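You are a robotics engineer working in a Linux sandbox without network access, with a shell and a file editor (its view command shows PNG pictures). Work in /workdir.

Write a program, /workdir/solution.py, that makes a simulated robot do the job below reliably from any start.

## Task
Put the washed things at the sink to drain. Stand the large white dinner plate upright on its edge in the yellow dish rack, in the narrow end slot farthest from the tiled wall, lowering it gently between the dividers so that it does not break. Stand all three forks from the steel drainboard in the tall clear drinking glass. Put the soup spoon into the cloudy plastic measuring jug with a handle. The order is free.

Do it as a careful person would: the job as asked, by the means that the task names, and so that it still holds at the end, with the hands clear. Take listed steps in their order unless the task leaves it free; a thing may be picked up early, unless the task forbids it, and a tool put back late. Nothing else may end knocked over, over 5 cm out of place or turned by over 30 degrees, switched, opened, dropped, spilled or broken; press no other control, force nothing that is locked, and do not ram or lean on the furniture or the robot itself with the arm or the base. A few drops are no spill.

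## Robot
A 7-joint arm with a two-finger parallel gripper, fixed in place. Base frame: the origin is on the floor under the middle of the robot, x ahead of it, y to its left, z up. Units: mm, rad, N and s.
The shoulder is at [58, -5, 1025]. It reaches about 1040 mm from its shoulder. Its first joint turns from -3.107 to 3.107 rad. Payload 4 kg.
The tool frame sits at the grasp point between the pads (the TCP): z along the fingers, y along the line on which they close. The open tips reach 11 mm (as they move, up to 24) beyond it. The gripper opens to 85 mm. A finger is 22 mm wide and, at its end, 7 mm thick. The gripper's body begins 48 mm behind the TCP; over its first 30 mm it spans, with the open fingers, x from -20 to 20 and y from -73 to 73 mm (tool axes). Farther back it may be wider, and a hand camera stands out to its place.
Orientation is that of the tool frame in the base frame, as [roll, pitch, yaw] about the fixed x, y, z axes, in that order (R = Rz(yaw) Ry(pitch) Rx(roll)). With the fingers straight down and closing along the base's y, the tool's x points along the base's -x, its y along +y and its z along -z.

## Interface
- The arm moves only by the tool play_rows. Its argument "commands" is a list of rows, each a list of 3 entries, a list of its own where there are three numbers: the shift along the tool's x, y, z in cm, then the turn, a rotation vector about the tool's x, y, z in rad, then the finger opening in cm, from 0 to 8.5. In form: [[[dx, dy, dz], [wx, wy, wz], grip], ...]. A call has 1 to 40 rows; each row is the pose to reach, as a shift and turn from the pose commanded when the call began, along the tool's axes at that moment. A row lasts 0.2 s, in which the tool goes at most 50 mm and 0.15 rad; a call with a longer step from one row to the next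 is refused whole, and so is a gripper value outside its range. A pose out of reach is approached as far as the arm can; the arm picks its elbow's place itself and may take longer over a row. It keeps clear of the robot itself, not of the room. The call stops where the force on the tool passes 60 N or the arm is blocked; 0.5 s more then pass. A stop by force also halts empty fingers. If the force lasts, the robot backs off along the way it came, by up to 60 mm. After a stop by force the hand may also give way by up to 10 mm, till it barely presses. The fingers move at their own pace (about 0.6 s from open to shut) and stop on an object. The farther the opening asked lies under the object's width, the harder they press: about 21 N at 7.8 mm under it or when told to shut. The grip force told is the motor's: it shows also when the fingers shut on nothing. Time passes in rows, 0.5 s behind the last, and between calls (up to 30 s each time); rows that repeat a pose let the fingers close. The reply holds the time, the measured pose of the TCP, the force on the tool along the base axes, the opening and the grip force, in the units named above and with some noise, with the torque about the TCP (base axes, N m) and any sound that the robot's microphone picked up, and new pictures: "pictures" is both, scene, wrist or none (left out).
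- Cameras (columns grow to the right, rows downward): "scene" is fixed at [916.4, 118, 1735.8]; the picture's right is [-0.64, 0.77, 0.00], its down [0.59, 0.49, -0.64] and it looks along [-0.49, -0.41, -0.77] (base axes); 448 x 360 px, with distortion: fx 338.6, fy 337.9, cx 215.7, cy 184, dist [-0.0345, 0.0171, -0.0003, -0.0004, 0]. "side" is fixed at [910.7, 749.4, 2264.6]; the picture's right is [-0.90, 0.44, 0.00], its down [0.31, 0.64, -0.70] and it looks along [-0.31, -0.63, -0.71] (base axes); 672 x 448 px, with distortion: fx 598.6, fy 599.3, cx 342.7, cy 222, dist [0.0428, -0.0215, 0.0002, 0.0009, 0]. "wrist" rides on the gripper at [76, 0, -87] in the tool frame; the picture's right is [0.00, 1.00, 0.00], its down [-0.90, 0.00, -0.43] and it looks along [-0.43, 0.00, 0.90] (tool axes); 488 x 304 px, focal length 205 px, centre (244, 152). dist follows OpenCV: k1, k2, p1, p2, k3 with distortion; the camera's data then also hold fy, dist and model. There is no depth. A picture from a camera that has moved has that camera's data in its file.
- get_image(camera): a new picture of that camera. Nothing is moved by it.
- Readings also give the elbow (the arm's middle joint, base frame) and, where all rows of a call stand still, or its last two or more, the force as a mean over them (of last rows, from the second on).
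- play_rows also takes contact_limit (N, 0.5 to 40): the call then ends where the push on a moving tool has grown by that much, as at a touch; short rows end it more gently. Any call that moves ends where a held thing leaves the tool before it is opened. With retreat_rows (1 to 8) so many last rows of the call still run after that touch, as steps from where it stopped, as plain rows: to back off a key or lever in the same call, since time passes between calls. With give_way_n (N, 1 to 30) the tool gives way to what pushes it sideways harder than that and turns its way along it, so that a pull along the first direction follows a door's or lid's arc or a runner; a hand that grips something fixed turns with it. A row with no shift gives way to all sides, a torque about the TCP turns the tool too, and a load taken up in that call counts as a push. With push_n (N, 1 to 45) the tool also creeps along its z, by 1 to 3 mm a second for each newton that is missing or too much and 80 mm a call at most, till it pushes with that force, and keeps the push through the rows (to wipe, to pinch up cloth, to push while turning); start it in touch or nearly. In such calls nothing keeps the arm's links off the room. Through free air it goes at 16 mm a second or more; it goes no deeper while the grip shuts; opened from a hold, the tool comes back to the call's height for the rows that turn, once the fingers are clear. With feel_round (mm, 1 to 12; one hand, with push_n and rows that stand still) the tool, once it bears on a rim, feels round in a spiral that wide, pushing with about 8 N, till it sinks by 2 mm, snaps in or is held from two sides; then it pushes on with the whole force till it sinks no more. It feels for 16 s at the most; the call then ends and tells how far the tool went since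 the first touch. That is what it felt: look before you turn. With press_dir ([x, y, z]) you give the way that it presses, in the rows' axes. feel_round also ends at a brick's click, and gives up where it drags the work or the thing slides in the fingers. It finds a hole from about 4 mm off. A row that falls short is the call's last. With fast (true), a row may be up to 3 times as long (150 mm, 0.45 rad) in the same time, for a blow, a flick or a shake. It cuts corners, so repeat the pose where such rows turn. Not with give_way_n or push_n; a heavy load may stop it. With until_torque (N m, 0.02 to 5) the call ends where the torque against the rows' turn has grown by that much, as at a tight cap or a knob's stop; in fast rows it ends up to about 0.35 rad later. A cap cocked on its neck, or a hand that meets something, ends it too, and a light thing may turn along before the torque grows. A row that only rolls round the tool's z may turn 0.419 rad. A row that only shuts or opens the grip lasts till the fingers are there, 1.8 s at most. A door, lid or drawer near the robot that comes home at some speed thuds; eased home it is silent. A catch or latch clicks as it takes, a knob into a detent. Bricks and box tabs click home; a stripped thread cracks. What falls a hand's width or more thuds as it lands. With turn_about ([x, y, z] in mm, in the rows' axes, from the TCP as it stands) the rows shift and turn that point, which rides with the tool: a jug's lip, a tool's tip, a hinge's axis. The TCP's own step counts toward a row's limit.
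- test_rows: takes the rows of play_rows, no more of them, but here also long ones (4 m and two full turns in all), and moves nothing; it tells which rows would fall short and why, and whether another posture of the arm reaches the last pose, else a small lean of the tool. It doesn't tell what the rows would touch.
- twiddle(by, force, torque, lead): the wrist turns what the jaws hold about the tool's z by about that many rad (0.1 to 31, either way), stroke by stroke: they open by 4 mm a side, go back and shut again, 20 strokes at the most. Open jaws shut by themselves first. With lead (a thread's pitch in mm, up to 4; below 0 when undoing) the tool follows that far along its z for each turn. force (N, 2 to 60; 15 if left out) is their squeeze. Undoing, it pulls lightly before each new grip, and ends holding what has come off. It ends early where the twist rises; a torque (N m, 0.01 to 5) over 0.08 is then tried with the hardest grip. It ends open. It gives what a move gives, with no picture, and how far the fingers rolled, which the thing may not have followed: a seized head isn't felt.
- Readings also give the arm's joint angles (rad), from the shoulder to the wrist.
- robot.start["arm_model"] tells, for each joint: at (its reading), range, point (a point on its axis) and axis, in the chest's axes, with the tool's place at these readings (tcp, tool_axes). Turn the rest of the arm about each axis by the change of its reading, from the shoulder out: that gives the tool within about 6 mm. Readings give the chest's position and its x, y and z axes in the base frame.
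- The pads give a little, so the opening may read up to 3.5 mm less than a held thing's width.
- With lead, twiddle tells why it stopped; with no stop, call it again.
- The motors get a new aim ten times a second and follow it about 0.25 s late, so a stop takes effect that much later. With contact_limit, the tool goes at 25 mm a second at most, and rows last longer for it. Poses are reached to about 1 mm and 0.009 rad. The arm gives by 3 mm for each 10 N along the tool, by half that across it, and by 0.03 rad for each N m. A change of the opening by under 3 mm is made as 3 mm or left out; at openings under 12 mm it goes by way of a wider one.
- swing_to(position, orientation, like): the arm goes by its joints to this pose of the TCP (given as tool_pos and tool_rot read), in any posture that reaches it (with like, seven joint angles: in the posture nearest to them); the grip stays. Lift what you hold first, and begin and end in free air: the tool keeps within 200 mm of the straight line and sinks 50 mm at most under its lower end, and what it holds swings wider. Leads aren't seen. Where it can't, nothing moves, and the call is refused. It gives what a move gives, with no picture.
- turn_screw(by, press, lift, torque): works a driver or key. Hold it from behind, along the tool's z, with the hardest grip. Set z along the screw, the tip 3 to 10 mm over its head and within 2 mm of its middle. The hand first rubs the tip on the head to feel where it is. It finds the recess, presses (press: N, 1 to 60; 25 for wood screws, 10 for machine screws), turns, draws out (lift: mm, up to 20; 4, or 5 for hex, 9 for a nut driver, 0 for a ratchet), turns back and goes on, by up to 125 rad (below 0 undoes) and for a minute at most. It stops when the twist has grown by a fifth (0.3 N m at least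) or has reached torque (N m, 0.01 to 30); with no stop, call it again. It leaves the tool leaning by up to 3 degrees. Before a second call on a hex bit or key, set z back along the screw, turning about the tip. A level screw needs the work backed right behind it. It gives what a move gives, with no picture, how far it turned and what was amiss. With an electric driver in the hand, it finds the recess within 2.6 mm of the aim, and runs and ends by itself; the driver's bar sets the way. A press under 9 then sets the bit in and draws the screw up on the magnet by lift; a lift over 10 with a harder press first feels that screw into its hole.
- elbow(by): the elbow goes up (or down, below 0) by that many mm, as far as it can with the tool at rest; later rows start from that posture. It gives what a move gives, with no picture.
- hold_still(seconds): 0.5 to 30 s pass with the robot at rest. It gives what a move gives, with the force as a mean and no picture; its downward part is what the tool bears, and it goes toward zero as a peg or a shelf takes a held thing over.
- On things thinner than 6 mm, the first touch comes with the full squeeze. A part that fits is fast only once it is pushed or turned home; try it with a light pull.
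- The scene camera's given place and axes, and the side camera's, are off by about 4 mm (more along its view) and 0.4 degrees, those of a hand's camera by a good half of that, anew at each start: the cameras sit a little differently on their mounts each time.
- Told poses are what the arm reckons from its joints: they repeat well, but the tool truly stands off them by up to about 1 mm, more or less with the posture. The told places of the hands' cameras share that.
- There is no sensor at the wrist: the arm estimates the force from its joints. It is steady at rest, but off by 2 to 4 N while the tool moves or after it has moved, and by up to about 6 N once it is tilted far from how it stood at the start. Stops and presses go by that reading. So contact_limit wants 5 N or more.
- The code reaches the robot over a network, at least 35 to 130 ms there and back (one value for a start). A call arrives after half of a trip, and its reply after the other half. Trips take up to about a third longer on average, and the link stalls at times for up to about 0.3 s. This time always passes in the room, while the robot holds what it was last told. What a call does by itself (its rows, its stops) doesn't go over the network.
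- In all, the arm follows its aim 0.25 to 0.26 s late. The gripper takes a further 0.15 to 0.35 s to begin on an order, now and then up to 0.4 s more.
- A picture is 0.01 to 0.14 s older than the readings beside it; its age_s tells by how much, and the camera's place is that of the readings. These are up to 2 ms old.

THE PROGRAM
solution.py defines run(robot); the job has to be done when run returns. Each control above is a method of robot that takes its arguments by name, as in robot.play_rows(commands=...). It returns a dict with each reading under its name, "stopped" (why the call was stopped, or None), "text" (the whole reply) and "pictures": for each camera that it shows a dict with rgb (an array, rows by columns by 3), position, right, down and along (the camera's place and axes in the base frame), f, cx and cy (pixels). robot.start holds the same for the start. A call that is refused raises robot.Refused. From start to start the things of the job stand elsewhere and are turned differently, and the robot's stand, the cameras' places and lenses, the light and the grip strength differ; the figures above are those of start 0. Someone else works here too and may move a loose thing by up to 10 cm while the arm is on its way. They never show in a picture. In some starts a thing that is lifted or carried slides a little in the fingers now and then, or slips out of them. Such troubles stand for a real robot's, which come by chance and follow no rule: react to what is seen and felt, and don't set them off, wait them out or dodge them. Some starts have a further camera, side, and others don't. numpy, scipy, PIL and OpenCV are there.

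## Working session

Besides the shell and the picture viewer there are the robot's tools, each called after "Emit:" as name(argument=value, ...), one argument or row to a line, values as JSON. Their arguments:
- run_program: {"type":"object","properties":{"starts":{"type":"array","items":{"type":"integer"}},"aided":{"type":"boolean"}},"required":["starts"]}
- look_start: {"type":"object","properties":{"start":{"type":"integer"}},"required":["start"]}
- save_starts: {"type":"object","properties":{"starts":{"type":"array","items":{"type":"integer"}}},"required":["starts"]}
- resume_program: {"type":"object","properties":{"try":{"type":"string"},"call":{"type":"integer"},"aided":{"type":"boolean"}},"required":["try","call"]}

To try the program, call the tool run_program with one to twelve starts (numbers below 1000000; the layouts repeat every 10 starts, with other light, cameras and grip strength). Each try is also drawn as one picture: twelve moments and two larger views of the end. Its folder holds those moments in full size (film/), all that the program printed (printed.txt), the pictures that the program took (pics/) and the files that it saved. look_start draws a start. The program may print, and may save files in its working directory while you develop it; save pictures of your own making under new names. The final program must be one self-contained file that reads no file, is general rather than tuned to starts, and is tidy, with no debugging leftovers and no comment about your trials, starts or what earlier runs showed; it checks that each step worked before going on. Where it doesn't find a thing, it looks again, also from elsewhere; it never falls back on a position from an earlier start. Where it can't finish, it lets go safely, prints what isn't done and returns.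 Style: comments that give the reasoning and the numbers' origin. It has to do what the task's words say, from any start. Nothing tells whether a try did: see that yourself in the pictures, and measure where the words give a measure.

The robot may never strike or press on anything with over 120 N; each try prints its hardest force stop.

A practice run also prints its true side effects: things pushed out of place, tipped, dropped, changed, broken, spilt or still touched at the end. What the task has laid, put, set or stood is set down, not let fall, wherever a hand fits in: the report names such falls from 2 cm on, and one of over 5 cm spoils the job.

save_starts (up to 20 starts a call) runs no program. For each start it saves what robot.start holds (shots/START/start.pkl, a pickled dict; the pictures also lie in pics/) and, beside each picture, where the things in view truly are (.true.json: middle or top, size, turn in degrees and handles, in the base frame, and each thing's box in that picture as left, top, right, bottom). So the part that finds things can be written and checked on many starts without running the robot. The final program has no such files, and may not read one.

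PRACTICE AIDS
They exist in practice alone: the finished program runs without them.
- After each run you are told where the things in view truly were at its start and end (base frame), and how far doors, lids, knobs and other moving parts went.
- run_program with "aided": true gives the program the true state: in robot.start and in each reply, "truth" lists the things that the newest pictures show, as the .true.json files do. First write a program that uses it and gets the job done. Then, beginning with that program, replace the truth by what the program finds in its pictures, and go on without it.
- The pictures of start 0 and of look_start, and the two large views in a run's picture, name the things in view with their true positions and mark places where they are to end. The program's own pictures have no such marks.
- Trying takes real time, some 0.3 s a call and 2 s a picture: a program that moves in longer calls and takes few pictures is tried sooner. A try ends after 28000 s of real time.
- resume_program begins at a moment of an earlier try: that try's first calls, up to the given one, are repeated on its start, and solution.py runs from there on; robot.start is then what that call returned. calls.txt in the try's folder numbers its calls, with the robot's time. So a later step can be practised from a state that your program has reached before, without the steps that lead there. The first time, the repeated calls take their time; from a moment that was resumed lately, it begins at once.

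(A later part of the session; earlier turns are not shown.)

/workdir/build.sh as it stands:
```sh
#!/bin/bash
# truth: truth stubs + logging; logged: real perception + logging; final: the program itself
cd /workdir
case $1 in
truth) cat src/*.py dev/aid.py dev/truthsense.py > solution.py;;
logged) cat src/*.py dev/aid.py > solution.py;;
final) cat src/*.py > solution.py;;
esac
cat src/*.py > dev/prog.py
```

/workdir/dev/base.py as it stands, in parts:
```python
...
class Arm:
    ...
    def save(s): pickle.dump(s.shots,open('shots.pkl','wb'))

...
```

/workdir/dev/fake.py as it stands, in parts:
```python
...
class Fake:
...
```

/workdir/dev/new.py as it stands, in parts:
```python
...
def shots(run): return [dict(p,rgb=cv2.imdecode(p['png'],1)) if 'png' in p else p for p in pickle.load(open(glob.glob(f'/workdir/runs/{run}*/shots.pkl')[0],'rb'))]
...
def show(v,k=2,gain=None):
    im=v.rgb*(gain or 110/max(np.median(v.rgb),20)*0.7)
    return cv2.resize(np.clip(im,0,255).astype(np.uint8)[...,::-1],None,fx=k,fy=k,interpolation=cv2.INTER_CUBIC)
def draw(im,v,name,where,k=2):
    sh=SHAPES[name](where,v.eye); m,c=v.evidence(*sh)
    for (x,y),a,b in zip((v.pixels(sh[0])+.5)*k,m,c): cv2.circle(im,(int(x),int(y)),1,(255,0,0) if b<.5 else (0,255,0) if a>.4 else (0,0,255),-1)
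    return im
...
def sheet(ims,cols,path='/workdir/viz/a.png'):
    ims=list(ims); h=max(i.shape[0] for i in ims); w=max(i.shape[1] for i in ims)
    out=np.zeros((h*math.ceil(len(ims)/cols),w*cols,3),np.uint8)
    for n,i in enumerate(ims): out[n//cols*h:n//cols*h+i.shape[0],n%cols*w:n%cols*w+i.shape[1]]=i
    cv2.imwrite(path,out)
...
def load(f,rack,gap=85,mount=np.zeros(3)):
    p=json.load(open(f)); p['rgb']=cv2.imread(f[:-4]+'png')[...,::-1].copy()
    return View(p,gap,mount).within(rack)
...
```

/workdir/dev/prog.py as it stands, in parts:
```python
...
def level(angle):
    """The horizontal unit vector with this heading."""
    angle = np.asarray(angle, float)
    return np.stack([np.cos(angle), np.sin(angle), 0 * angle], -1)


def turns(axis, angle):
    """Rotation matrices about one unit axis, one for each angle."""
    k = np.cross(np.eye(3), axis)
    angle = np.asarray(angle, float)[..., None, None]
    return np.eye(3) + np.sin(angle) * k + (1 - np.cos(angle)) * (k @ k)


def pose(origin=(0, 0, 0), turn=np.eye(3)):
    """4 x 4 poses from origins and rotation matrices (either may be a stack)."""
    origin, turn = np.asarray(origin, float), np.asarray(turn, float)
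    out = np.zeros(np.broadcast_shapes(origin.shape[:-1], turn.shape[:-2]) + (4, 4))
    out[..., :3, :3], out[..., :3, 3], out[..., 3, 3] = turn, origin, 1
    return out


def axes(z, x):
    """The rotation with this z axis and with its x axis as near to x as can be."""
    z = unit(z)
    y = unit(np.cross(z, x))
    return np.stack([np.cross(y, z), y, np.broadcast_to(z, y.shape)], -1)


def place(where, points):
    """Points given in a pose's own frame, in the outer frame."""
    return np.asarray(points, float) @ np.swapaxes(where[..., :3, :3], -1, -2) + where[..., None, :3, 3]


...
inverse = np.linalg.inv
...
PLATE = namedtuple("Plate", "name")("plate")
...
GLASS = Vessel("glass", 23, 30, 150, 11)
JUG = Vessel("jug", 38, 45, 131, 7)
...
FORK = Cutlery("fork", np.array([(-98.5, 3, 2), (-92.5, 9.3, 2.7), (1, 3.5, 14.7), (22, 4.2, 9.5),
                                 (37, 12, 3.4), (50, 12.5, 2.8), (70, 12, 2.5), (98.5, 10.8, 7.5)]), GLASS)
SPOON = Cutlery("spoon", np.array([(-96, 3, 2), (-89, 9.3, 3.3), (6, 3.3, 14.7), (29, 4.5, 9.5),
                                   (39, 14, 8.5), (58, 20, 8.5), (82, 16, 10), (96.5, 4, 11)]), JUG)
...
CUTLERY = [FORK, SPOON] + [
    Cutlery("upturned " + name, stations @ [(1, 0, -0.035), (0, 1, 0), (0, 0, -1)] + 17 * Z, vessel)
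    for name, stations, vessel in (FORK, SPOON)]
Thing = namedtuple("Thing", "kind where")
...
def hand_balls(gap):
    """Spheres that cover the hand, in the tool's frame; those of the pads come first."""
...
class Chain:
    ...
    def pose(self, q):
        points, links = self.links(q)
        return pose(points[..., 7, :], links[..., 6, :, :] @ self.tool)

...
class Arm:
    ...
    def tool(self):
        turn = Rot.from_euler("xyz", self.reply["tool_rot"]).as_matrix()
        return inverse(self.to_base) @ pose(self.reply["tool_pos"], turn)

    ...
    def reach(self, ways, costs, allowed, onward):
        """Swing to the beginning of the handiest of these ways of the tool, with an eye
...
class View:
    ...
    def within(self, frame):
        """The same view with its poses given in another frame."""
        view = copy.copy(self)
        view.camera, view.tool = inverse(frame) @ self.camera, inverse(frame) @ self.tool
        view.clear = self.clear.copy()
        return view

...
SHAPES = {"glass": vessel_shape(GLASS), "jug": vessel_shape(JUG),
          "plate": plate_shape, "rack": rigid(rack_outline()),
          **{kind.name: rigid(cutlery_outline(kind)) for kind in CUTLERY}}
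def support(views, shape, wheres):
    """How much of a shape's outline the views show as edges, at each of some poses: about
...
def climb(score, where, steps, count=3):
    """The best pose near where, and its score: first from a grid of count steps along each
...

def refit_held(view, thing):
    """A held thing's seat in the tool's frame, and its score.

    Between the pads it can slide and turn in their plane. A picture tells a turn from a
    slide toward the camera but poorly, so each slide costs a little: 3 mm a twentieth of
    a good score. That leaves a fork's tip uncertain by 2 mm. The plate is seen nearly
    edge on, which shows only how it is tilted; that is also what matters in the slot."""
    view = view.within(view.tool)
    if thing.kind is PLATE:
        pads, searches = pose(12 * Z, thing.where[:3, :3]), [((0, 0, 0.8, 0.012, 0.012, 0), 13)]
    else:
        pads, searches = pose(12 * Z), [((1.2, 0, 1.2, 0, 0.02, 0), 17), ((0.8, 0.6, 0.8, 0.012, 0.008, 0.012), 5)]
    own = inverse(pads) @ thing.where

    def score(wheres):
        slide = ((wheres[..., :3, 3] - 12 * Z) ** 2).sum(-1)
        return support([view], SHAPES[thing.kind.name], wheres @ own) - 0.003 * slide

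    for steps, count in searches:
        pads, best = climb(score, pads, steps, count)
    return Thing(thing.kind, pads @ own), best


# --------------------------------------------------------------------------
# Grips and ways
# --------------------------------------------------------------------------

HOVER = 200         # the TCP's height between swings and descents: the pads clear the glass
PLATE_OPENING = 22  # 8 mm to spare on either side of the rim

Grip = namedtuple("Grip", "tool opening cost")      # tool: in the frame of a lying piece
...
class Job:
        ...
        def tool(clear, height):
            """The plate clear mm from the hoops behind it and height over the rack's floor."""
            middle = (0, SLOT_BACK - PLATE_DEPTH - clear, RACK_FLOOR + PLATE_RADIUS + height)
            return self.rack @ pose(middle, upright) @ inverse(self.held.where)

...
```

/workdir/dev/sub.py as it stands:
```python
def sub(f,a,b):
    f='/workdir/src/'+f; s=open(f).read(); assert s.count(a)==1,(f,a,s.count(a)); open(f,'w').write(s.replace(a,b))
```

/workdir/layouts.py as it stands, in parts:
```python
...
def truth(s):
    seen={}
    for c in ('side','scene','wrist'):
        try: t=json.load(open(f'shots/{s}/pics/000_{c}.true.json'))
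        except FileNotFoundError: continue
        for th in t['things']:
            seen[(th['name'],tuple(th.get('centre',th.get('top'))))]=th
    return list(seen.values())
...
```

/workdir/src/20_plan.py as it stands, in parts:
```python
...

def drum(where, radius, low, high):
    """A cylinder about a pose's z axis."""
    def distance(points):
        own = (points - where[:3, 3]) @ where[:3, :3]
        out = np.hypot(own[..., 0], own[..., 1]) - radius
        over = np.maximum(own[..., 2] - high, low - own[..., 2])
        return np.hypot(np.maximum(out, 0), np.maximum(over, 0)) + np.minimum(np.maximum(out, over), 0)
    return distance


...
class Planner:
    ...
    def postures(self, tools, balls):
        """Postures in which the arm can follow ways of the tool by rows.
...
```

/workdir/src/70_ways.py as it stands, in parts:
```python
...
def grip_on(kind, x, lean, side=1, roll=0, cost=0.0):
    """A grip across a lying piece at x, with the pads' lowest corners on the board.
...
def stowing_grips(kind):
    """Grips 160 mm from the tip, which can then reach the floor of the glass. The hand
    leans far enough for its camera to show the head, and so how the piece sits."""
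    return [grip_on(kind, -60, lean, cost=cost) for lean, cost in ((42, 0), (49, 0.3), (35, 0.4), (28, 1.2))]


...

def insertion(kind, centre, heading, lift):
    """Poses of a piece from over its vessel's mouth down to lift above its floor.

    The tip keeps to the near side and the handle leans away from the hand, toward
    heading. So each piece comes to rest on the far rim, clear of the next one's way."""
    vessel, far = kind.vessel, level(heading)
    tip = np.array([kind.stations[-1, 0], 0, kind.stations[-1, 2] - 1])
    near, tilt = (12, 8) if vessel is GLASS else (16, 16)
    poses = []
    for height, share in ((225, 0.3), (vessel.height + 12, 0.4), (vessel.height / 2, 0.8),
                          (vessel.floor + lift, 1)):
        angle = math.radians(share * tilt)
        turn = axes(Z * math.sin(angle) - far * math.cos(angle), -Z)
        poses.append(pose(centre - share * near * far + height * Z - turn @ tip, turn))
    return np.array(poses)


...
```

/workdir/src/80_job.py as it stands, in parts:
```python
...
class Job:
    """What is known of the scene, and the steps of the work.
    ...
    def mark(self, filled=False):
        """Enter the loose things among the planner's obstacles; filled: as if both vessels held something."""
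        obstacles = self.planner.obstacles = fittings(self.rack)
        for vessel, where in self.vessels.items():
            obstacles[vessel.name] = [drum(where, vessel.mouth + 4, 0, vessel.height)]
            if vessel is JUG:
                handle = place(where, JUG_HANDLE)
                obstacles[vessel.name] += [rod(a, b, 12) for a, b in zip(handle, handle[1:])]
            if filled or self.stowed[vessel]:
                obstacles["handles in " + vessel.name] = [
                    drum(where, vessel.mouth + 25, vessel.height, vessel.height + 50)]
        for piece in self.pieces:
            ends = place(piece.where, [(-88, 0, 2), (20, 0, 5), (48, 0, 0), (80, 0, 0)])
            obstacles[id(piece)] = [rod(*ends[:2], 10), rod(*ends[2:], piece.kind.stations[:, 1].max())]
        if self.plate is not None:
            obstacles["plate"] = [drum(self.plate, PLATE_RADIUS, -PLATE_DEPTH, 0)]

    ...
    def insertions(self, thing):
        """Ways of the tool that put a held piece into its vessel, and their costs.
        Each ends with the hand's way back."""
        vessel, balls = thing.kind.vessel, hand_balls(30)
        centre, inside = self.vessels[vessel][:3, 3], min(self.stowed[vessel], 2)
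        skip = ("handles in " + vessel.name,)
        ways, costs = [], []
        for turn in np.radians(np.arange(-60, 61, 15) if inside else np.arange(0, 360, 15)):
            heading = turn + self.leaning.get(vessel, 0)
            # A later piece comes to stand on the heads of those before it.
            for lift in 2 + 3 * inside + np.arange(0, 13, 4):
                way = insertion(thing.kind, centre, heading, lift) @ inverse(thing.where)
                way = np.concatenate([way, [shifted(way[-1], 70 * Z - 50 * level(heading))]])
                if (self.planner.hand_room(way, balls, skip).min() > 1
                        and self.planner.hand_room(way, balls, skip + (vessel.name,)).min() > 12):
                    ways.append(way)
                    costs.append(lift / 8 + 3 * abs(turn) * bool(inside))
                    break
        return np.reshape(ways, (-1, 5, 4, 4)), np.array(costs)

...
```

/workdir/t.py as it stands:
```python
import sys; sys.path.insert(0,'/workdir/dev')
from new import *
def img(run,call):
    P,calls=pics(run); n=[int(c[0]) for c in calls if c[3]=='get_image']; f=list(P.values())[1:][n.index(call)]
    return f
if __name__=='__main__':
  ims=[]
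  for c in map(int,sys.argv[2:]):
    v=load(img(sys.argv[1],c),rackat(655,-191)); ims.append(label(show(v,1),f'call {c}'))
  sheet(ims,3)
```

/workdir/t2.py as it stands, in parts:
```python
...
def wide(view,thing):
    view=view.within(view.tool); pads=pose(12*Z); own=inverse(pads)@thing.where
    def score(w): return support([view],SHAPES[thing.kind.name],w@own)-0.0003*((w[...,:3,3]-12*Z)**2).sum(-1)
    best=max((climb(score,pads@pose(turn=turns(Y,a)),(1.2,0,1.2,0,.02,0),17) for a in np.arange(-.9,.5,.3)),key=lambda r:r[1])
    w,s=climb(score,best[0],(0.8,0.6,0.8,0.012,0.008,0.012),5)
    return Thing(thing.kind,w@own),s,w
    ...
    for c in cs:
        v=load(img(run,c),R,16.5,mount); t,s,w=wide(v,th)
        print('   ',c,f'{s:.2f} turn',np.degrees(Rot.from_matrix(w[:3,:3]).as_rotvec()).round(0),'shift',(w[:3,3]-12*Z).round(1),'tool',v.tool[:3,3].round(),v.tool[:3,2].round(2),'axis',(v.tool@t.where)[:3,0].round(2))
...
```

```bash
cd /workdir && cat > t3.py <<'E'
from t import *
K={k.name:k for k in CUTLERY}
if not os.path.exists('/tmp/held.pkl'):
    P=[]
    for d in sorted(glob.glob('runs/0[12]*_*')):
        if not os.path.exists(d+'/shots.pkl'): continue
        for p in pickle.load(open(d+'/shots.pkl','rb')):
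            if str(p.get('tag','')).endswith('check_seat') and p.get('held') and p['held'][0] in('fork','spoon') and p.get('truth') and 'mount' in p:
                p['run']=d[5:]; 
                if 'png' not in p: p['png']=cv2.imencode('.png',p['rgb'])[1]; p['rgb']=None
                P.append(p)
    pickle.dump(P,open('/tmp/held.pkl','wb'))
P=pickle.load(open('/tmp/held.pkl','rb')); print(len(P))
def new(view,thing,pivots,k):
    view=view.within(view.tool); pivots=np.array(pivots,float); pads=pose(pivots[0]); own=inverse(pads)@thing.where
    def score(w): return support([view],SHAPES[thing.kind.name],w@own)-k*((place(w,pivots-pivots[0])-pivots)**2).sum(-1).min(-1)
    best=max((climb(score,pads@pose(turn=turns(Y,a)),(1.2,0,1.2,0,.02,0),13) for a in (-.75,-.5,-.25,0,.25)),key=lambda r:r[1])
    w,s=climb(score,best[0],(0.8,0.6,0.8,0.012,0.008,0.012),5)
    return Thing(thing.kind,w@own),s
F=[refit_held,lambda v,t:new(v,t,[(-11,0,15)],.003),lambda v,t:new(v,t,[(-11,0,17),(0,0,12)],.003),lambda v,t:new(v,t,[(-11,0,17),(0,0,20)],.003),lambda v,t:new(v,t,[(-11,0,17)],.0015)]
rows=[]
for p in P:
    q=dict(p,rgb=cv2.imdecode(p['png'],1)); v=view(q); th=Thing(K[p['held'][0]],p['held'][1])
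    T=[t for t in p['truth'] if th.kind.name in t['name'] and 'centre' in t]
    if not T: continue
    out=[]
    for n,f in enumerate(F):
        t,s=f(v,th); w=p['to_base']@v.tool@t.where; mid=place(w,[(0,0,7.4)])[0]
        tr=min(T,key=lambda x:np.linalg.norm(x['centre']-mid)); tilt=math.degrees(math.acos(w[2,2]))
        out+=[[s,np.linalg.norm(tr['centre']-mid),tilt-tr['tilt'],math.degrees(Rot.from_matrix(t.where[:3,:3]@th.where[:3,:3].T).as_rotvec()[1])]]
        if n==0 and np.linalg.norm(place(t.where,[95*X])-place(th.where,[95*X]))<5 and s>.45 and p['call']%4: break
    else:
        out=np.array(out); rows.append(out)
        if abs(out[:,3]).max()>3 or out[:,1].max()>3.5: print(p['run'],p['call'],th.kind.name,*out.round(1).tolist(),flush=True)
r=np.array(rows); print(len(r)); print('median',np.median(abs(r),0)); print('p95',np.percentile(abs(r),95,axis=0))
E
time python t3.py
```

```text
108
011_start45 78 fork [0.5, 1.2, -0.5, -7.7] [0.5, 1.2, -0.6, -7.6] [0.5, 1.2, -0.6, -7.6] [0.5, 1.2, -0.6, -7.6] [0.5, 1.2, -0.6, -7.6]
011_start45 166 fork [0.5, 0.9, 0.2, -6.5] [0.5, 1.1, 0.2, -6.6] [0.5, 0.8, 0.4, -6.8] [0.5, 0.8, 0.5, -6.9] [0.5, 1.0, 0.6, -6.9]
011_start45 243 fork [0.5, 1.6, 0.3, -6.6] [0.5, 1.5, 0.1, -6.5] [0.5, 1.5, 0.2, -6.5] [0.5, 1.5, 0.2, -6.5] [0.5, 1.6, 0.5, -6.8]
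016_start70 74 fork [0.5, 1.6, 1.8, -3.2] [0.5, 1.7, 1.7, -3.0] [0.5, 1.6, 1.7, -3.1] [0.5, 1.7, 1.8, -3.2] [0.5, 1.5, 1.5, -2.9]
016_start70 121 fork [0.6, 1.0, -0.5, -10.3] [0.6, 0.8, -0.7, -10.0] [0.6, 1.0, -0.6, -10.2] [0.6, 0.9, -0.7, -10.1] [0.6, 1.0, -0.6, -10.2]
016_start72 53 fork [0.6, 1.5, -1.4, -5.9] [0.6, 1.3, -1.4, -6.0] [0.6, 1.3, -1.5, -5.9] [0.6, 1.4, -1.4, -6.0] [0.6, 1.4, -1.6, -5.7]
016_start72 153 fork [0.5, 1.4, 1.5, -11.1] [0.5, 6.3, 4.1, -13.8] [0.5, 6.4, 4.3, -13.9] [0.5, 6.4, 4.3, -13.9] [0.5, 6.3, 4.2, -13.9]
016_start72 158 fork [0.5, 1.9, 3.7, -2.9] [0.4, 1.9, 0.4, 0.3] [0.5, 2.4, 4.2, -3.4] [0.5, 2.4, 4.2, -3.4] [0.5, 1.9, 0.3, 0.5]
019_start74 253 spoon [0.7, 2.6, 0.5, -4.4] [0.6, 2.7, 0.2, -4.1] [0.7, 2.5, 0.7, -4.6] [0.7, 2.5, 0.7, -4.6] [0.7, 2.8, -0.1, -3.8]
43
median [[0.53 1.39 0.81 0.73]
 [0.53 1.35 0.84 0.63]
 [0.53 1.44 0.89 0.69]
 [0.53 1.36 0.9  0.76]
 [0.53 1.42 0.98 0.81]]
p95 [[0.69 2.59 1.79 7.62]
 [0.69 2.69 1.63 7.51]
 [0.69 2.57 1.72 7.52]
 [0.69 2.53 1.76 7.53]
 [0.69 2.76 2.33 7.54]]
real	3m49.369s
user	3m31.181s
sys	0m23.775s
```

```bash
cd /workdir && python - <<'E'
import sys; sys.path.insert(0,'dev')
from sub import sub
s=open('src/60_find.py').read()
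a=s.index('def refit_held'); 
new='''def refit_held(view, thing):
    """A held thing's seat in the tool's frame, and its score.

    Between the pads it can slide and turn in their plane. A handle tapers, so the pads hold
    it at their rear edge, and in a weak grip the head swings down about that by up to 0.7 rad.
    A picture tells a turn from a slide toward the camera but poorly, so each slide costs a
    little: 3 mm a twentieth of a good score. That leaves a fork's tip uncertain by 2 mm. The
    plate is seen nearly edge on, which shows only how it is tilted; that is also what matters
    in the slot."""
    view = view.within(view.tool)
    if thing.kind is PLATE:
        pivot, droops, searches = pose(12 * Z, thing.where[:3, :3]), [0], [((0, 0, 0.8, 0.012, 0.012, 0), 13)]
    else:
        pivot, droops = pose((-11, 0, 16)), [0, -0.3, -0.6]
        searches = [((1.2, 0, 1.2, 0, 0.02, 0), 17), ((0.8, 0.6, 0.8, 0.012, 0.008, 0.012), 5)]
    own = inverse(pivot) @ thing.where

    def score(wheres):
        slide = ((wheres[..., :3, 3] - pivot[:3, 3]) ** 2).sum(-1)
        return support([view], SHAPES[thing.kind.name], wheres @ own) - 0.003 * slide

    fits = []
    for where in pivot @ pose(turn=turns(Y, droops)):
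        for steps, count in searches:
            where, best = climb(score, where, steps, count)
        fits.append((Thing(thing.kind, where @ own), best))
    return max(fits, key=lambda found: found[1])


'''
open('src/60_find.py','w').write(s[:a]+new)
E
cp dev/prog.py /tmp/oldprog.py; ./build.sh logged; python - <<'E'
s=open('/workdir/t3.py').read()
a=s.index('F=['); b=s.index('\n',a)
s=s[:a]+"sys.path.insert(0,'/tmp'); import oldprog\nF=[oldprog.refit_held,refit_held]"+s[b:]
open('/workdir/t3.py','w').write(s)
s=open('/workdir/t2.py').read()
s=s.replace("t,s,w=wide(v,th)","t0,s0,w=wide(v,th); t,s=refit_held(v,th); print(f'   new {s:.2f} off',np.linalg.norm(place(t.where,[95*X])-place(t0.where,[95*X])).round(1),end='')")
open('/workdir/t2.py','w').write(s)
E
(python t3.py > /tmp/t3.txt &  python t2.py | cut -c1-90; wait); cat /tmp/t3.txt
```

```text
mount [-1.76 -1.05  2.07]
313 lean 35 score 0.78 tool in piece [-55.    0.    7.1]
   new 0.65 off 0.2    316 0.65 turn [  0. -38.   1.] shift [1.8 0.1 8.9] tool [394.  21. 
   new 0.64 off 0.2    319 0.64 turn [  1. -39.   1.] shift [1.7 0.4 9.1] tool [419.  17. 
356 lean 42 score 0.79 tool in piece [-53.9   0.    8.2]
   new 0.73 off 0.2    359 0.73 turn [  0. -23.   0.] shift [0.4 0.2 5.9] tool [417.  18. 
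   new 0.71 off 0.3    362 0.71 turn [  0. -28.   1.] shift [1.4 0.2 6.1] tool [366.  47. 
399 lean 35 score 0.78 tool in piece [-53.7   0.    7. ]
   new 0.72 off 0.3    402 0.72 turn [  0. -20.   0.] shift [0.7 0.2 6.6] tool [367.  45. 
   new 0.62 off 1.9    405 0.62 turn [ -1. -29.   0.] shift [2.1 0.1 8.7] tool [403. 142. 
   new 0.66 off 0.2    409 0.66 turn [ -2. -29.  -1.] shift [ 2.6 -0.1  7.7] tool [372. 15
   new 0.71 off 0.4    413 0.71 turn [ -1. -31.   0.] shift [1.  0.2 8.2] tool [380.  31. 
498 lean 42 score 0.79 tool in piece [-53.9   0.    8.1]
   new 0.73 off 0.3    501 0.73 turn [ -0. -23.  -0.] shift [0.5 0.2 6.1] tool [359.  35. 
548 lean 42 score 0.79 tool in piece [-53.9   0.    8.1]
   new 0.70 off 0.3    551 0.70 turn [  0. -29.  -0.] shift [1.9 0.1 6.1] tool [426.   2. 
596 lean 42 score 0.79 tool in piece [-53.5   0.    8.1]
   new 0.72 off 0.3    599 0.72 turn [  0. -17.   0.] shift [0.  0.2 5.1] tool [452.  22. 
   new 0.74 off 0.4    604 0.74 turn [  0. -23.   0.] shift [0.5 0.1 6.6] tool [343.  35. 
   new 0.65 off 0.8    620 0.65 turn [  0. -32.  -2.] shift [ 0.5 -0.1  3.4] tool [371. 15
   new 0.67 off 1.9    623 0.67 turn [ -1. -34.  -3.] shift [ 0.9 -0.3  0.6] tool [ 509. -
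669 lean 35 score 0.79 tool in piece [-56.7   0.    7. ]
   new 0.73 off 0.5    672 0.73 turn [ -1. -32.  -0.] shift [ 3.4 -0.1  6.5] tool [ 510. -
762 lean 42 score 0.76 tool in piece [-54.8   0.    8.1]
   new 0.66 off 0.5    765 0.66 turn [ -1. -22.  -2.] shift [ 3.  -0.4  4.1] tool [ 569. -
   new 0.76 off 0.5    769 0.76 turn [  0. -28.   0.] shift [2.3 0.1 6. ] tool [274. -14. 
   new 0.73 off 0.1    772 0.73 turn [  1. -28.   1.] shift [1.8 0.4 6.5] tool [434.  34. 
816 lean 35 score 0.78 tool in piece [-54.7   0.    7.1]
   new 0.66 off 0.2    819 0.66 turn [  0. -27.   0.] shift [0.3 0.  7.3] tool [440.  33. 
   new 0.76 off 0.4    822 0.76 turn [  1. -30.   1.] shift [3.1 0.2 6.3] tool [494. -18. 
108
011_start45 78 fork [0.5, 1.2, -0.5, -7.7] [0.5, 1.2, -0.6, -7.6]
011_start45 166 fork [0.5, 0.9, 0.2, -6.5] [0.5, 1.2, 0.1, -6.5]
011_start45 243 fork [0.5, 1.6, 0.3, -6.6] [0.5, 1.4, 0.4, -6.7]
016_start70 74 fork [0.5, 1.6, 1.8, -3.2] [0.5, 1.7, 1.7, -3.1]
016_start70 121 fork [0.6, 1.0, -0.5, -10.3] [0.6, 0.9, -0.7, -10.1]
016_start72 53 fork [0.6, 1.5, -1.4, -5.9] [0.6, 1.4, -1.4, -5.9]
016_start72 153 fork [0.5, 1.4, 1.5, -11.1] [0.5, 4.7, 1.6, -11.2]
019_start74 253 spoon [0.7, 2.6, 0.5, -4.4] [0.6, 2.7, 0.2, -4.1]
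43
median [[0.53 1.39 0.81 0.73]
 [0.53 1.42 0.94 0.67]]
p95 [[0.69 2.59 1.79 7.62]
 [0.69 2.69 1.72 7.55]]
```

```bash
cd /workdir && cat > t4.py <<'E'
from t import *
sys.path.insert(0,'/tmp'); import oldprog
P=pickle.load(open('/tmp/held.pkl','rb')); p=[p for p in P if p['run']=='016_start72' and p['call']==153][0]
v=view(dict(p,rgb=cv2.imdecode(p['png'],1))); th=Thing(FORK,p['held'][1]); ims=[]
for f in (oldprog.refit_held,refit_held):
    t,s=f(v,th); w=p['to_base']@v.tool@t.where; mid=place(w,[(0,0,7.4)])[0]
    tr=min((x for x in p['truth'] if 'fork' in x['name']),key=lambda x:np.linalg.norm(x['centre']-mid))
    d=t.where@inverse(th.where)
    print(round(s,3),support([v],SHAPES['fork'],v.tool@t.where).round(3),'err in fork frame',(mid-tr['centre'])@w[:3,:3],'slide',place(d,[(-11,0,16),(0,0,12)])-[(-11,0,16),(0,0,12)])
    ims.append(draw(show(v,3),v,'fork',v.tool@t.where,3)[:,520:940])
sheet(ims,2)
E
python t4.py
```

```text
0.53 0.551 err in fork frame [1.01 0.66 0.8 ] slide [[-1.71  0.13 -4.57]
 [-1.14  0.09 -2.37]]
0.519 0.529 err in fork frame [ 4.02  0.72 -2.31] slide [[-1.78 -0.04 -0.28]
 [-1.21 -0.09  1.93]]
```

View /workdir/viz/a.png

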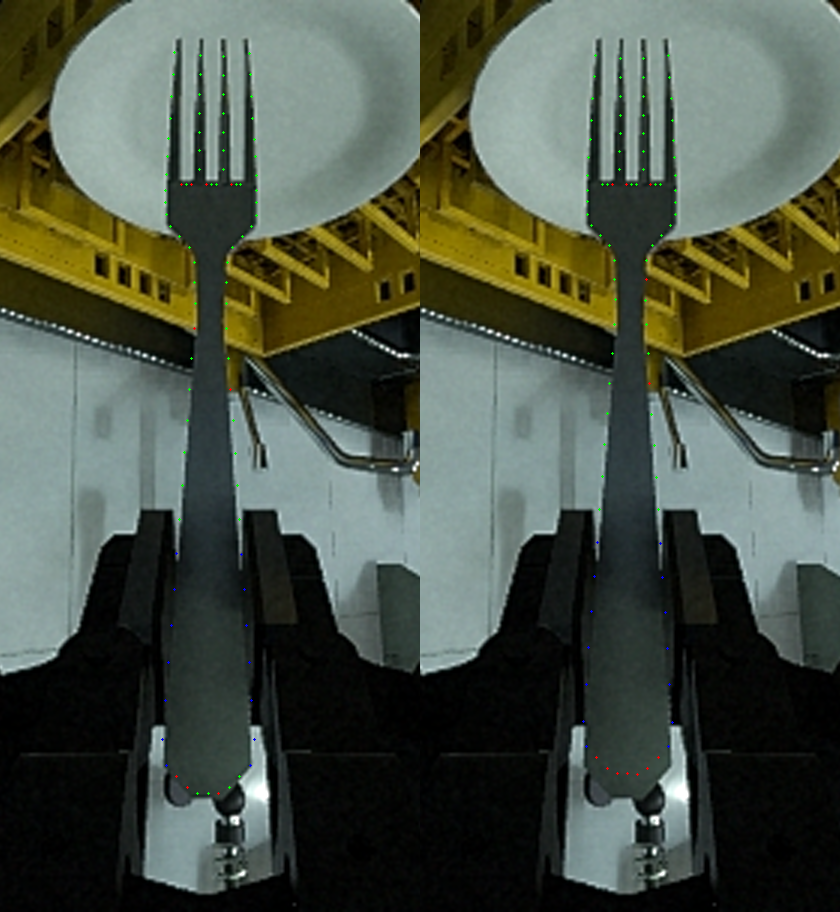

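```bash
cd /workdir && cat > t3.py <<'E'
from t import *
sys.path.insert(0,'/tmp'); import oldprog
K={k.name:k for k in CUTLERY}
P=pickle.load(open('/tmp/held.pkl','rb'))[int(sys.argv[1])::2]
def new(view,thing,pen):
    view=view.within(view.tool); pivot=pose((-11,0,16)); own=inverse(pivot)@thing.where
    def score(w): return support([view],SHAPES[thing.kind.name],w@own)-pen(np.linalg.norm(w[...,:3,3]-pivot[:3,3],axis=-1))
    w=pivot
    for st,c in [((1.2, 0, 1.2, 0, 0.02, 0), 17), ((0.8, 0.6, 0.8, 0.012, 0.008, 0.012), 5)]: w,s=climb(score,w,st,c)
    return Thing(thing.kind,w@own),s
F=[oldprog.refit_held]+[lambda v,t,p=p:new(v,t,p) for p in (lambda d:.003*d*d,lambda d:.001*d*d,lambda d:.004*d,lambda d:.007*d)]
rows=[]
for p in P:
    q=dict(p,rgb=cv2.imdecode(p['png'],1)); v=view(q); th=Thing(K[p['held'][0]],p['held'][1])
    T=[t for t in p['truth'] if th.kind.name in t['name'] and 'centre' in t]
    if not T: continue
    out=[]
    for n,f in enumerate(F):
        t,s=f(v,th); w=p['to_base']@v.tool@t.where; mid=place(w,[(0,0,7.4)])[0]
        tr=min(T,key=lambda x:np.linalg.norm(x['centre']-mid)); tilt=math.degrees(math.acos(w[2,2]))
        out+=[[s,np.linalg.norm(tr['centre']-mid),tilt-tr['tilt']]]
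    rows.append(out)
np.save(f'/tmp/rows{sys.argv[1]}.npy',rows)
E
export OMP_NUM_THREADS=1 OPENBLAS_NUM_THREADS=1; (python t3.py 0 & python t3.py 1; wait); python -c "
import numpy as np
np.set_printoptions(precision=2,suppress=True)
r=abs(np.concatenate([np.load(f'/tmp/rows{k}.npy') for k in (0,1)])); print(len(r))
for n,q in (('median',50),('p90',90),('max',100)): print(n,np.percentile(r,q,axis=0)[:,1:].T)
print(r[:,:,0].min(0))"
```

```text
108
median [[1.21 1.23 1.28 1.23 1.23]
 [0.74 0.85 0.95 0.91 0.8 ]]
p90 [[2.22 2.26 2.21 2.28 2.27]
 [1.54 1.5  1.79 1.93 1.42]]
max [[3.01 4.69 3.1  4.34 3.  ]
 [3.66 2.06 4.46 4.7  4.22]]
[0.4  0.4  0.4  0.41 0.4 ]
```

```bash
cd /workdir && python - <<'E'
import sys; sys.path.insert(0,'dev')
from sub import sub
sub('60_find.py',"""        slide = ((wheres[..., :3, 3] - pivot[:3, 3]) ** 2).sum(-1)
        return support([view], SHAPES[thing.kind.name], wheres @ own) - 0.003 * slide""",
"""        slide = np.linalg.norm(wheres[..., :3, 3] - pivot[:3, 3], axis=-1)
        return support([view], SHAPES[thing.kind.name], wheres @ own) - 0.007 * slide""")
sub('60_find.py',"little: 3 mm a twentieth","little: 4 mm a twentieth")
# hollow vessels
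sub('20_plan.py','''def drum(where, radius, low, high):
    """A cylinder about a pose's z axis."""
    def distance(points):
        own = (points - where[:3, 3]) @ where[:3, :3]
        out = np.hypot(own[..., 0], own[..., 1]) - radius
''','''def drum(where, radius, low, high, bore=-np.inf):
    """A cylinder about a pose's z axis, hollow within the radius bore."""
    def distance(points):
        own = (points - where[:3, 3]) @ where[:3, :3]
        out = np.hypot(own[..., 0], own[..., 1])
        out = np.maximum(out - radius, bore - out)
''')
sub('80_job.py',"[drum(where, vessel.mouth + 4, 0, vessel.height)]","[drum(where, vessel.mouth + 4, 0, vessel.height, vessel.foot)]")
sub('70_ways.py','''    """Grips 160 mm from the tip, which can then reach the floor of the glass. The hand
    leans far enough for its camera to show the head, and so how the piece sits."""
    return [grip_on(kind, -60, lean, cost=cost) for lean, cost in ((42, 0), (49, 0.3), (35, 0.4), (28, 1.2))]''',
'''    """Grips as near to the middle, and so as firm, as lets the tip reach the vessel's floor: the pads
    stay over the narrow glass but may dip into the jug. The hand leans far enough for its camera to
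    show the head, and so how the piece sits."""
    x = -60 if kind.vessel is GLASS else -28
    return [grip_on(kind, x, lean, cost=cost) for lean, cost in ((42, 0), (49, 0.3), (35, 0.4), (28, 1.2))]''')
E
./build.sh logged; cat > t5.py <<'E'
from t import *
from fake import Fake
import itertools
for n in (0,6,3):
  import solution
  f=Fake(n); solution.RACK=None
  from layouts import truth
  T=truth(n); slot=[t for t in T if 'slot' in t['name']][0]; Rm=turns(Z,math.radians(slot['yaw'])); c=np.array(slot['top'],float)+155.6*Rm[:,1]; c[2]=850
  S.first_rack=lambda r: pose(c,Rm)
  job=Job(f); print('shoulder',job.planner.chain.points[1].round())
  for jug,h in (((284,233),89),((372,157),180),((600,240),90),((600,0),0),((300,-50),-90),((450,260),-90)):
    job.vessels={GLASS:pose((320,-170,0)),JUG:pose((*jug,0),turns(Z,math.radians(h)))}; job.stowed[GLASS]=3; job.mark(); line=f'{jug}'
    for x in (-60,-40,-28):
      line+=f' | x{x}:'
      for lean,droop in ((28,0),(35,0),(42,0),(49,0),(42,10),(42,20),(42,30)):
        g=grip_on(SPOON,x,lean); pv=pose((-11,0,16)); th=Thing(SPOON,pv@pose(turn=turns(Y,-math.radians(droop)))@inverse(pv)@inverse(g.tool))
        ways,costs=job.insertions(th); num,q,cost=job.planner.postures(ways,hand_balls(30)); line+=f' {len(set(num))}'+(f'/{costs[num].min()*8:.0f}' if len(num) else '')
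    print(line)
E
python t5.py
```

```text
shoulder [ 289. -602.  175.]
(284, 233) | x-60: 3/2 1/2 0 0 0 0 0 | x-40: 5/2 3/2 0 0 0 0 0 | x-28: 5/2 3/2 0 0 0 0 0
(372, 157) | x-60: 6/2 6/2 4/2 0 0 0 0 | x-40: 6/2 6/2 4/2 0 0 0 0 | x-28: 7/2 6/2 4/2 1/2 0 0 0
(600, 240) | x-60: 0 0 0 0 0 0 0 | x-40: 0 0 0 0 0 0 0 | x-28: 0 0 0 0 0 0 0
(600, 0) | x-60: 4/2 2/2 2/2 0 0 0 0 | x-40: 4/2 3/2 2/2 1/2 1/10 0 0 | x-28: 4/2 4/2 3/2 2/2 1/10 0 0
(300, -50) | x-60: 1/2 3/14 5/2 11/2 10/2 9/2 4/2 | x-40: 1/2 1/2 0 1/14 3/2 9/2 7/2 | x-28: 1/2 1/2 0 0 0 8/2 8/2
(450, 260) | x-60: 1/2 0 0 0 0 0 0 | x-40: 2/2 0 0 0 0 0 0 | x-28: 3/2 0 0 0 0 0 0
shoulder [ 340. -551.  175.]
(284, 233) | x-60: 6/2 4/2 1/2 0 0 0 0 | x-40: 6/2 5/2 3/2 0 0 0 0 | x-28: 6/2 5/2 3/2 0 0 0 0
(372, 157) | x-60: 8/2 7/2 6/2 4/2 2/2 0 0 | x-40: 8/2 7/2 7/2 5/2 3/2 0 0 | x-28: 8/2 8/2 7/2 5/2 4/2 0 0
(600, 240) | x-60: 2/2 0 0 0 0 0 0 | x-40: 2/2 1/2 0 0 0 0 0 | x-28: 2/2 1/2 0 0 0 0 0
(600, 0) | x-60: 4/2 3/2 3/2 1/2 1/2 0 0 | x-40: 5/2 4/2 3/2 3/2 2/10 0 0 | x-28: 5/2 4/2 4/2 3/2 3/10 0 0
(300, -50) | x-60: 1/2 4/14 6/2 12/2 11/2 10/2 8/2 | x-40: 1/2 1/2 0 1/14 3/2 11/2 10/2 | x-28: 1/2 1/2 1/6 0 0 8/2 10/2
(450, 260) | x-60: 4/2 2/2 0 0 0 0 0 | x-40: 4/2 4/2 0 0 0 0 0 | x-28: 6/2 4/2 0 0 0 0 0
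shoulder [ 240. -501.  175.]
(284, 233) | x-60: 7/2 6/2 5/2 1/2 0 0 0 | x-40: 7/2 7/2 5/2 3/2 0 0 0 | x-28: 8/2 7/2 6/2 4/2 2/2 0 0
(372, 157) | x-60: 9/2 8/2 7/2 6/2 5/2 0 0 | x-40: 9/2 9/2 8/2 7/2 6/2 0 0 | x-28: 9/2 9/2 8/2 7/2 6/2 0 0
(600, 240) | x-60: 2/2 0 0 0 0 0 0 | x-40: 3/2 2/2 0 0 0 0 0 | x-28: 3/2 2/2 0 0 0 0 0
(600, 0) | x-60: 5/2 4/2 3/2 2/2 2/2 0 0 | x-40: 5/2 5/2 4/2 3/2 3/10 0 0 | x-28: 5/2 5/2 5/2 3/2 3/10 0 0
(300, -50) | x-60: 2/2 6/2 6/2 12/2 12/2 12/2 10/2 | x-40: 2/2 2/2 2/2 3/2 4/2 12/2 12/2 | x-28: 2/2 2/2 2/2 1/2 1/2 8/2 10/2
(450, 260) | x-60: 5/2 4/2 0 0 0 0 0 | x-40: 5/2 5/2 3/2 0 0 0 0 | x-28: 7/2 5/2 3/2 0 0 0 0
```

```bash
cd /workdir && python - <<'E'
import sys; sys.path.insert(0,'dev')
from sub import sub
sub('70_ways.py','''    """Grips as near to the middle, and so as firm, as lets the tip reach the vessel's floor: the pads
    stay over the narrow glass but may dip into the jug. The hand leans far enough for its camera to
    show the head, and so how the piece sits."""
    x = -60 if kind.vessel is GLASS else -28
    return [grip_on(kind, x, lean, cost=cost) for lean, cost in ((42, 0), (49, 0.3), (35, 0.4), (28, 1.2))]''',
'''    """Grips 160 mm from the tip, which can then reach the floor of the glass. The pads may dip into
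    the jug, so the spoon is better held nearer its middle, where its weight has 0.6 of the lever.
    The hand leans far enough for its camera to show the head, and so how the piece sits."""
    places = [(-60, 0)] if kind.vessel is GLASS else [(-28, 0), (-60, 3)]
    return [grip_on(kind, x, lean, cost=cost + extra) for x, extra in places
            for lean, cost in ((42, 0), (49, 0.3), (35, 0.4), (28, 1.2))]''')
sub('70_ways.py','''def insertion(kind, centre, heading, lift):
    """Poses of a piece from over its vessel's mouth down to lift above its floor.

    The tip keeps to the near side and the handle leans away from the hand, toward
    heading. So each piece comes to rest on the far rim, clear of the next one's way."""
    vessel, far = kind.vessel, level(heading)
    tip = np.array([kind.stations[-1, 0], 0, kind.stations[-1, 2] - 1])
    near, tilt = (12, 8) if vessel is GLASS else (16, 16)
    poses = []
    for height, share in ((225, 0.3), (vessel.height + 12, 0.4), (vessel.height / 2, 0.8),
                          (vessel.floor + lift, 1)):
        angle = math.radians(share * tilt)
        turn = axes(Z * math.sin(angle) - far * math.cos(angle), -Z)
        poses.append(pose(centre - share * near * far + height * Z - turn @ tip, turn))
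    return np.array(poses)
''','''def insertion(kind, centre, heading, lift, sense):
    """Poses of a piece from over its vessel's mouth down to lift above its floor.

    For sense 1 the tip keeps to the near side and the handle leans away from the hand, toward
    heading. So each piece comes to rest on the far rim, clear of the next one's way. For
    sense -1 it leans toward the hand, which asks for less reach."""
    vessel, far = kind.vessel, level(heading)
    tip = np.array([kind.stations[-1, 0], 0, kind.stations[-1, 2] - 1])
    top, near, tilt = (225, 12, 8) if vessel is GLASS else (185, 16, 16)    # top clears the handles in the glass
    poses = []
    for height, share in ((top, 0.3), (vessel.height + 12, 0.4), (vessel.height / 2, 0.8), (vessel.floor + lift, 1)):
        angle = math.radians(sense * share * tilt)
        turn = axes(Z * math.sin(angle) - far * math.cos(angle), -Z)
        poses.append(pose(centre - sense * share * near * far + height * Z - turn @ tip, turn))
    return np.array(poses)
''')
sub('80_job.py','''        for turn in np.radians(np.arange(-60, 61, 15) if inside else np.arange(0, 360, 15)):
            heading = turn + self.leaning.get(vessel, 0)
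            # A later piece comes to stand on the heads of those before it.
            for lift in 2 + 3 * inside + np.arange(0, 13, 4):
                way = insertion(thing.kind, centre, heading, lift) @ inverse(thing.where)
''','''        for turn, sense in itertools.product(np.radians(np.arange(-60, 61, 15) if inside else np.arange(0, 360, 15)),
                                             (1,) if vessel is GLASS else (1, -1)):
            heading = turn + self.leaning.get(vessel, 0)
            # A later piece comes to stand on the heads of those before it.
            for lift in 2 + 3 * inside + np.arange(0, 13, 4):
                way = insertion(thing.kind, centre, heading, lift, sense) @ inverse(thing.where)
''')
sub('80_job.py',"costs.append(lift / 8 + 3 * abs(turn) * bool(inside))","costs.append(lift / 8 + 3 * abs(turn) * bool(inside) + 2 * (sense < 0))")
E
./build.sh logged; sed -i 's/for x in (-60,-40,-28)/for x in (-60,-28)/' t5.py; python t5.py
```

```text
shoulder [ 289. -602.  175.]
(284, 233) | x-60: 7/2 6/2 5/18 3/18 0 0 0 | x-28: 5/2 5/2 4/2 2/30 3/30 0 0
(372, 157) | x-60: 10/2 12/2 10/2 8/2 5/18 0 0 | x-28: 8/2 6/2 11/2 10/2 8/2 3/30 0
(600, 240) | x-60: 2/18 1/18 0 0 0 0 0 | x-28: 1/2 0 1/30 0 0 0 0
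(600, 0) | x-60: 6/2 7/2 7/2 6/2 4/18 4/18 2/18 | x-28: 4/2 4/2 9/2 7/2 7/10 4/30 3/30
(300, -50) | x-60: 2/2 8/2 9/2 14/2 13/2 13/2 11/2 | x-28: 1/2 1/2 2/6 2/30 2/30 10/2 11/2
(450, 260) | x-60: 7/2 4/18 2/18 0 0 0 0 | x-28: 4/2 1/2 3/30 0 0 0 0
shoulder [ 340. -551.  175.]
(284, 233) | x-60: 8/2 10/2 10/2 5/18 4/18 0 0 | x-28: 7/2 6/2 10/2 6/2 5/30 0 0
(372, 157) | x-60: 12/2 14/2 14/2 11/2 12/2 5/18 0 | x-28: 9/2 9/2 13/2 14/2 14/2 6/30 2/30
(600, 240) | x-60: 5/2 2/18 3/18 1/18 0 0 0 | x-28: 2/2 2/2 2/30 1/30 1/30 0 0
(600, 0) | x-60: 7/2 8/2 9/2 7/2 7/2 5/18 4/18 | x-28: 5/2 5/2 11/2 9/2 9/10 5/30 5/30
(300, -50) | x-60: 2/2 8/2 10/2 16/2 15/2 15/2 14/2 | x-28: 2/2 2/2 2/6 2/30 2/30 11/2 14/2
(450, 260) | x-60: 10/2 9/2 5/18 4/18 2/18 0 0 | x-28: 6/2 4/2 7/2 4/30 4/30 0 0
shoulder [ 240. -501.  175.]
(284, 233) | x-60: 11/2 13/2 13/2 11/2 9/2 4/18 0 | x-28: 8/2 8/2 13/2 10/2 12/2 5/30 0
(372, 157) | x-60: 12/2 15/2 16/2 15/2 15/2 9/2 4/18 | x-28: 10/2 9/2 14/2 15/2 17/2 13/2 5/30
(600, 240) | x-60: 6/2 4/2 4/18 2/18 1/18 0 0 | x-28: 3/2 3/2 3/30 2/30 2/30 0 0
(600, 0) | x-60: 8/2 9/2 10/2 9/2 8/2 5/18 5/18 | x-28: 6/2 5/2 11/2 10/2 10/10 6/30 5/30
(300, -50) | x-60: 3/2 10/2 12/2 18/2 18/2 19/2 18/2 | x-28: 2/2 2/2 4/2 4/2 4/2 12/2 15/2
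(450, 260) | x-60: 11/2 11/2 8/2 5/18 4/18 0 0 | x-28: 7/2 5/2 11/2 6/2 5/30 0 0
```

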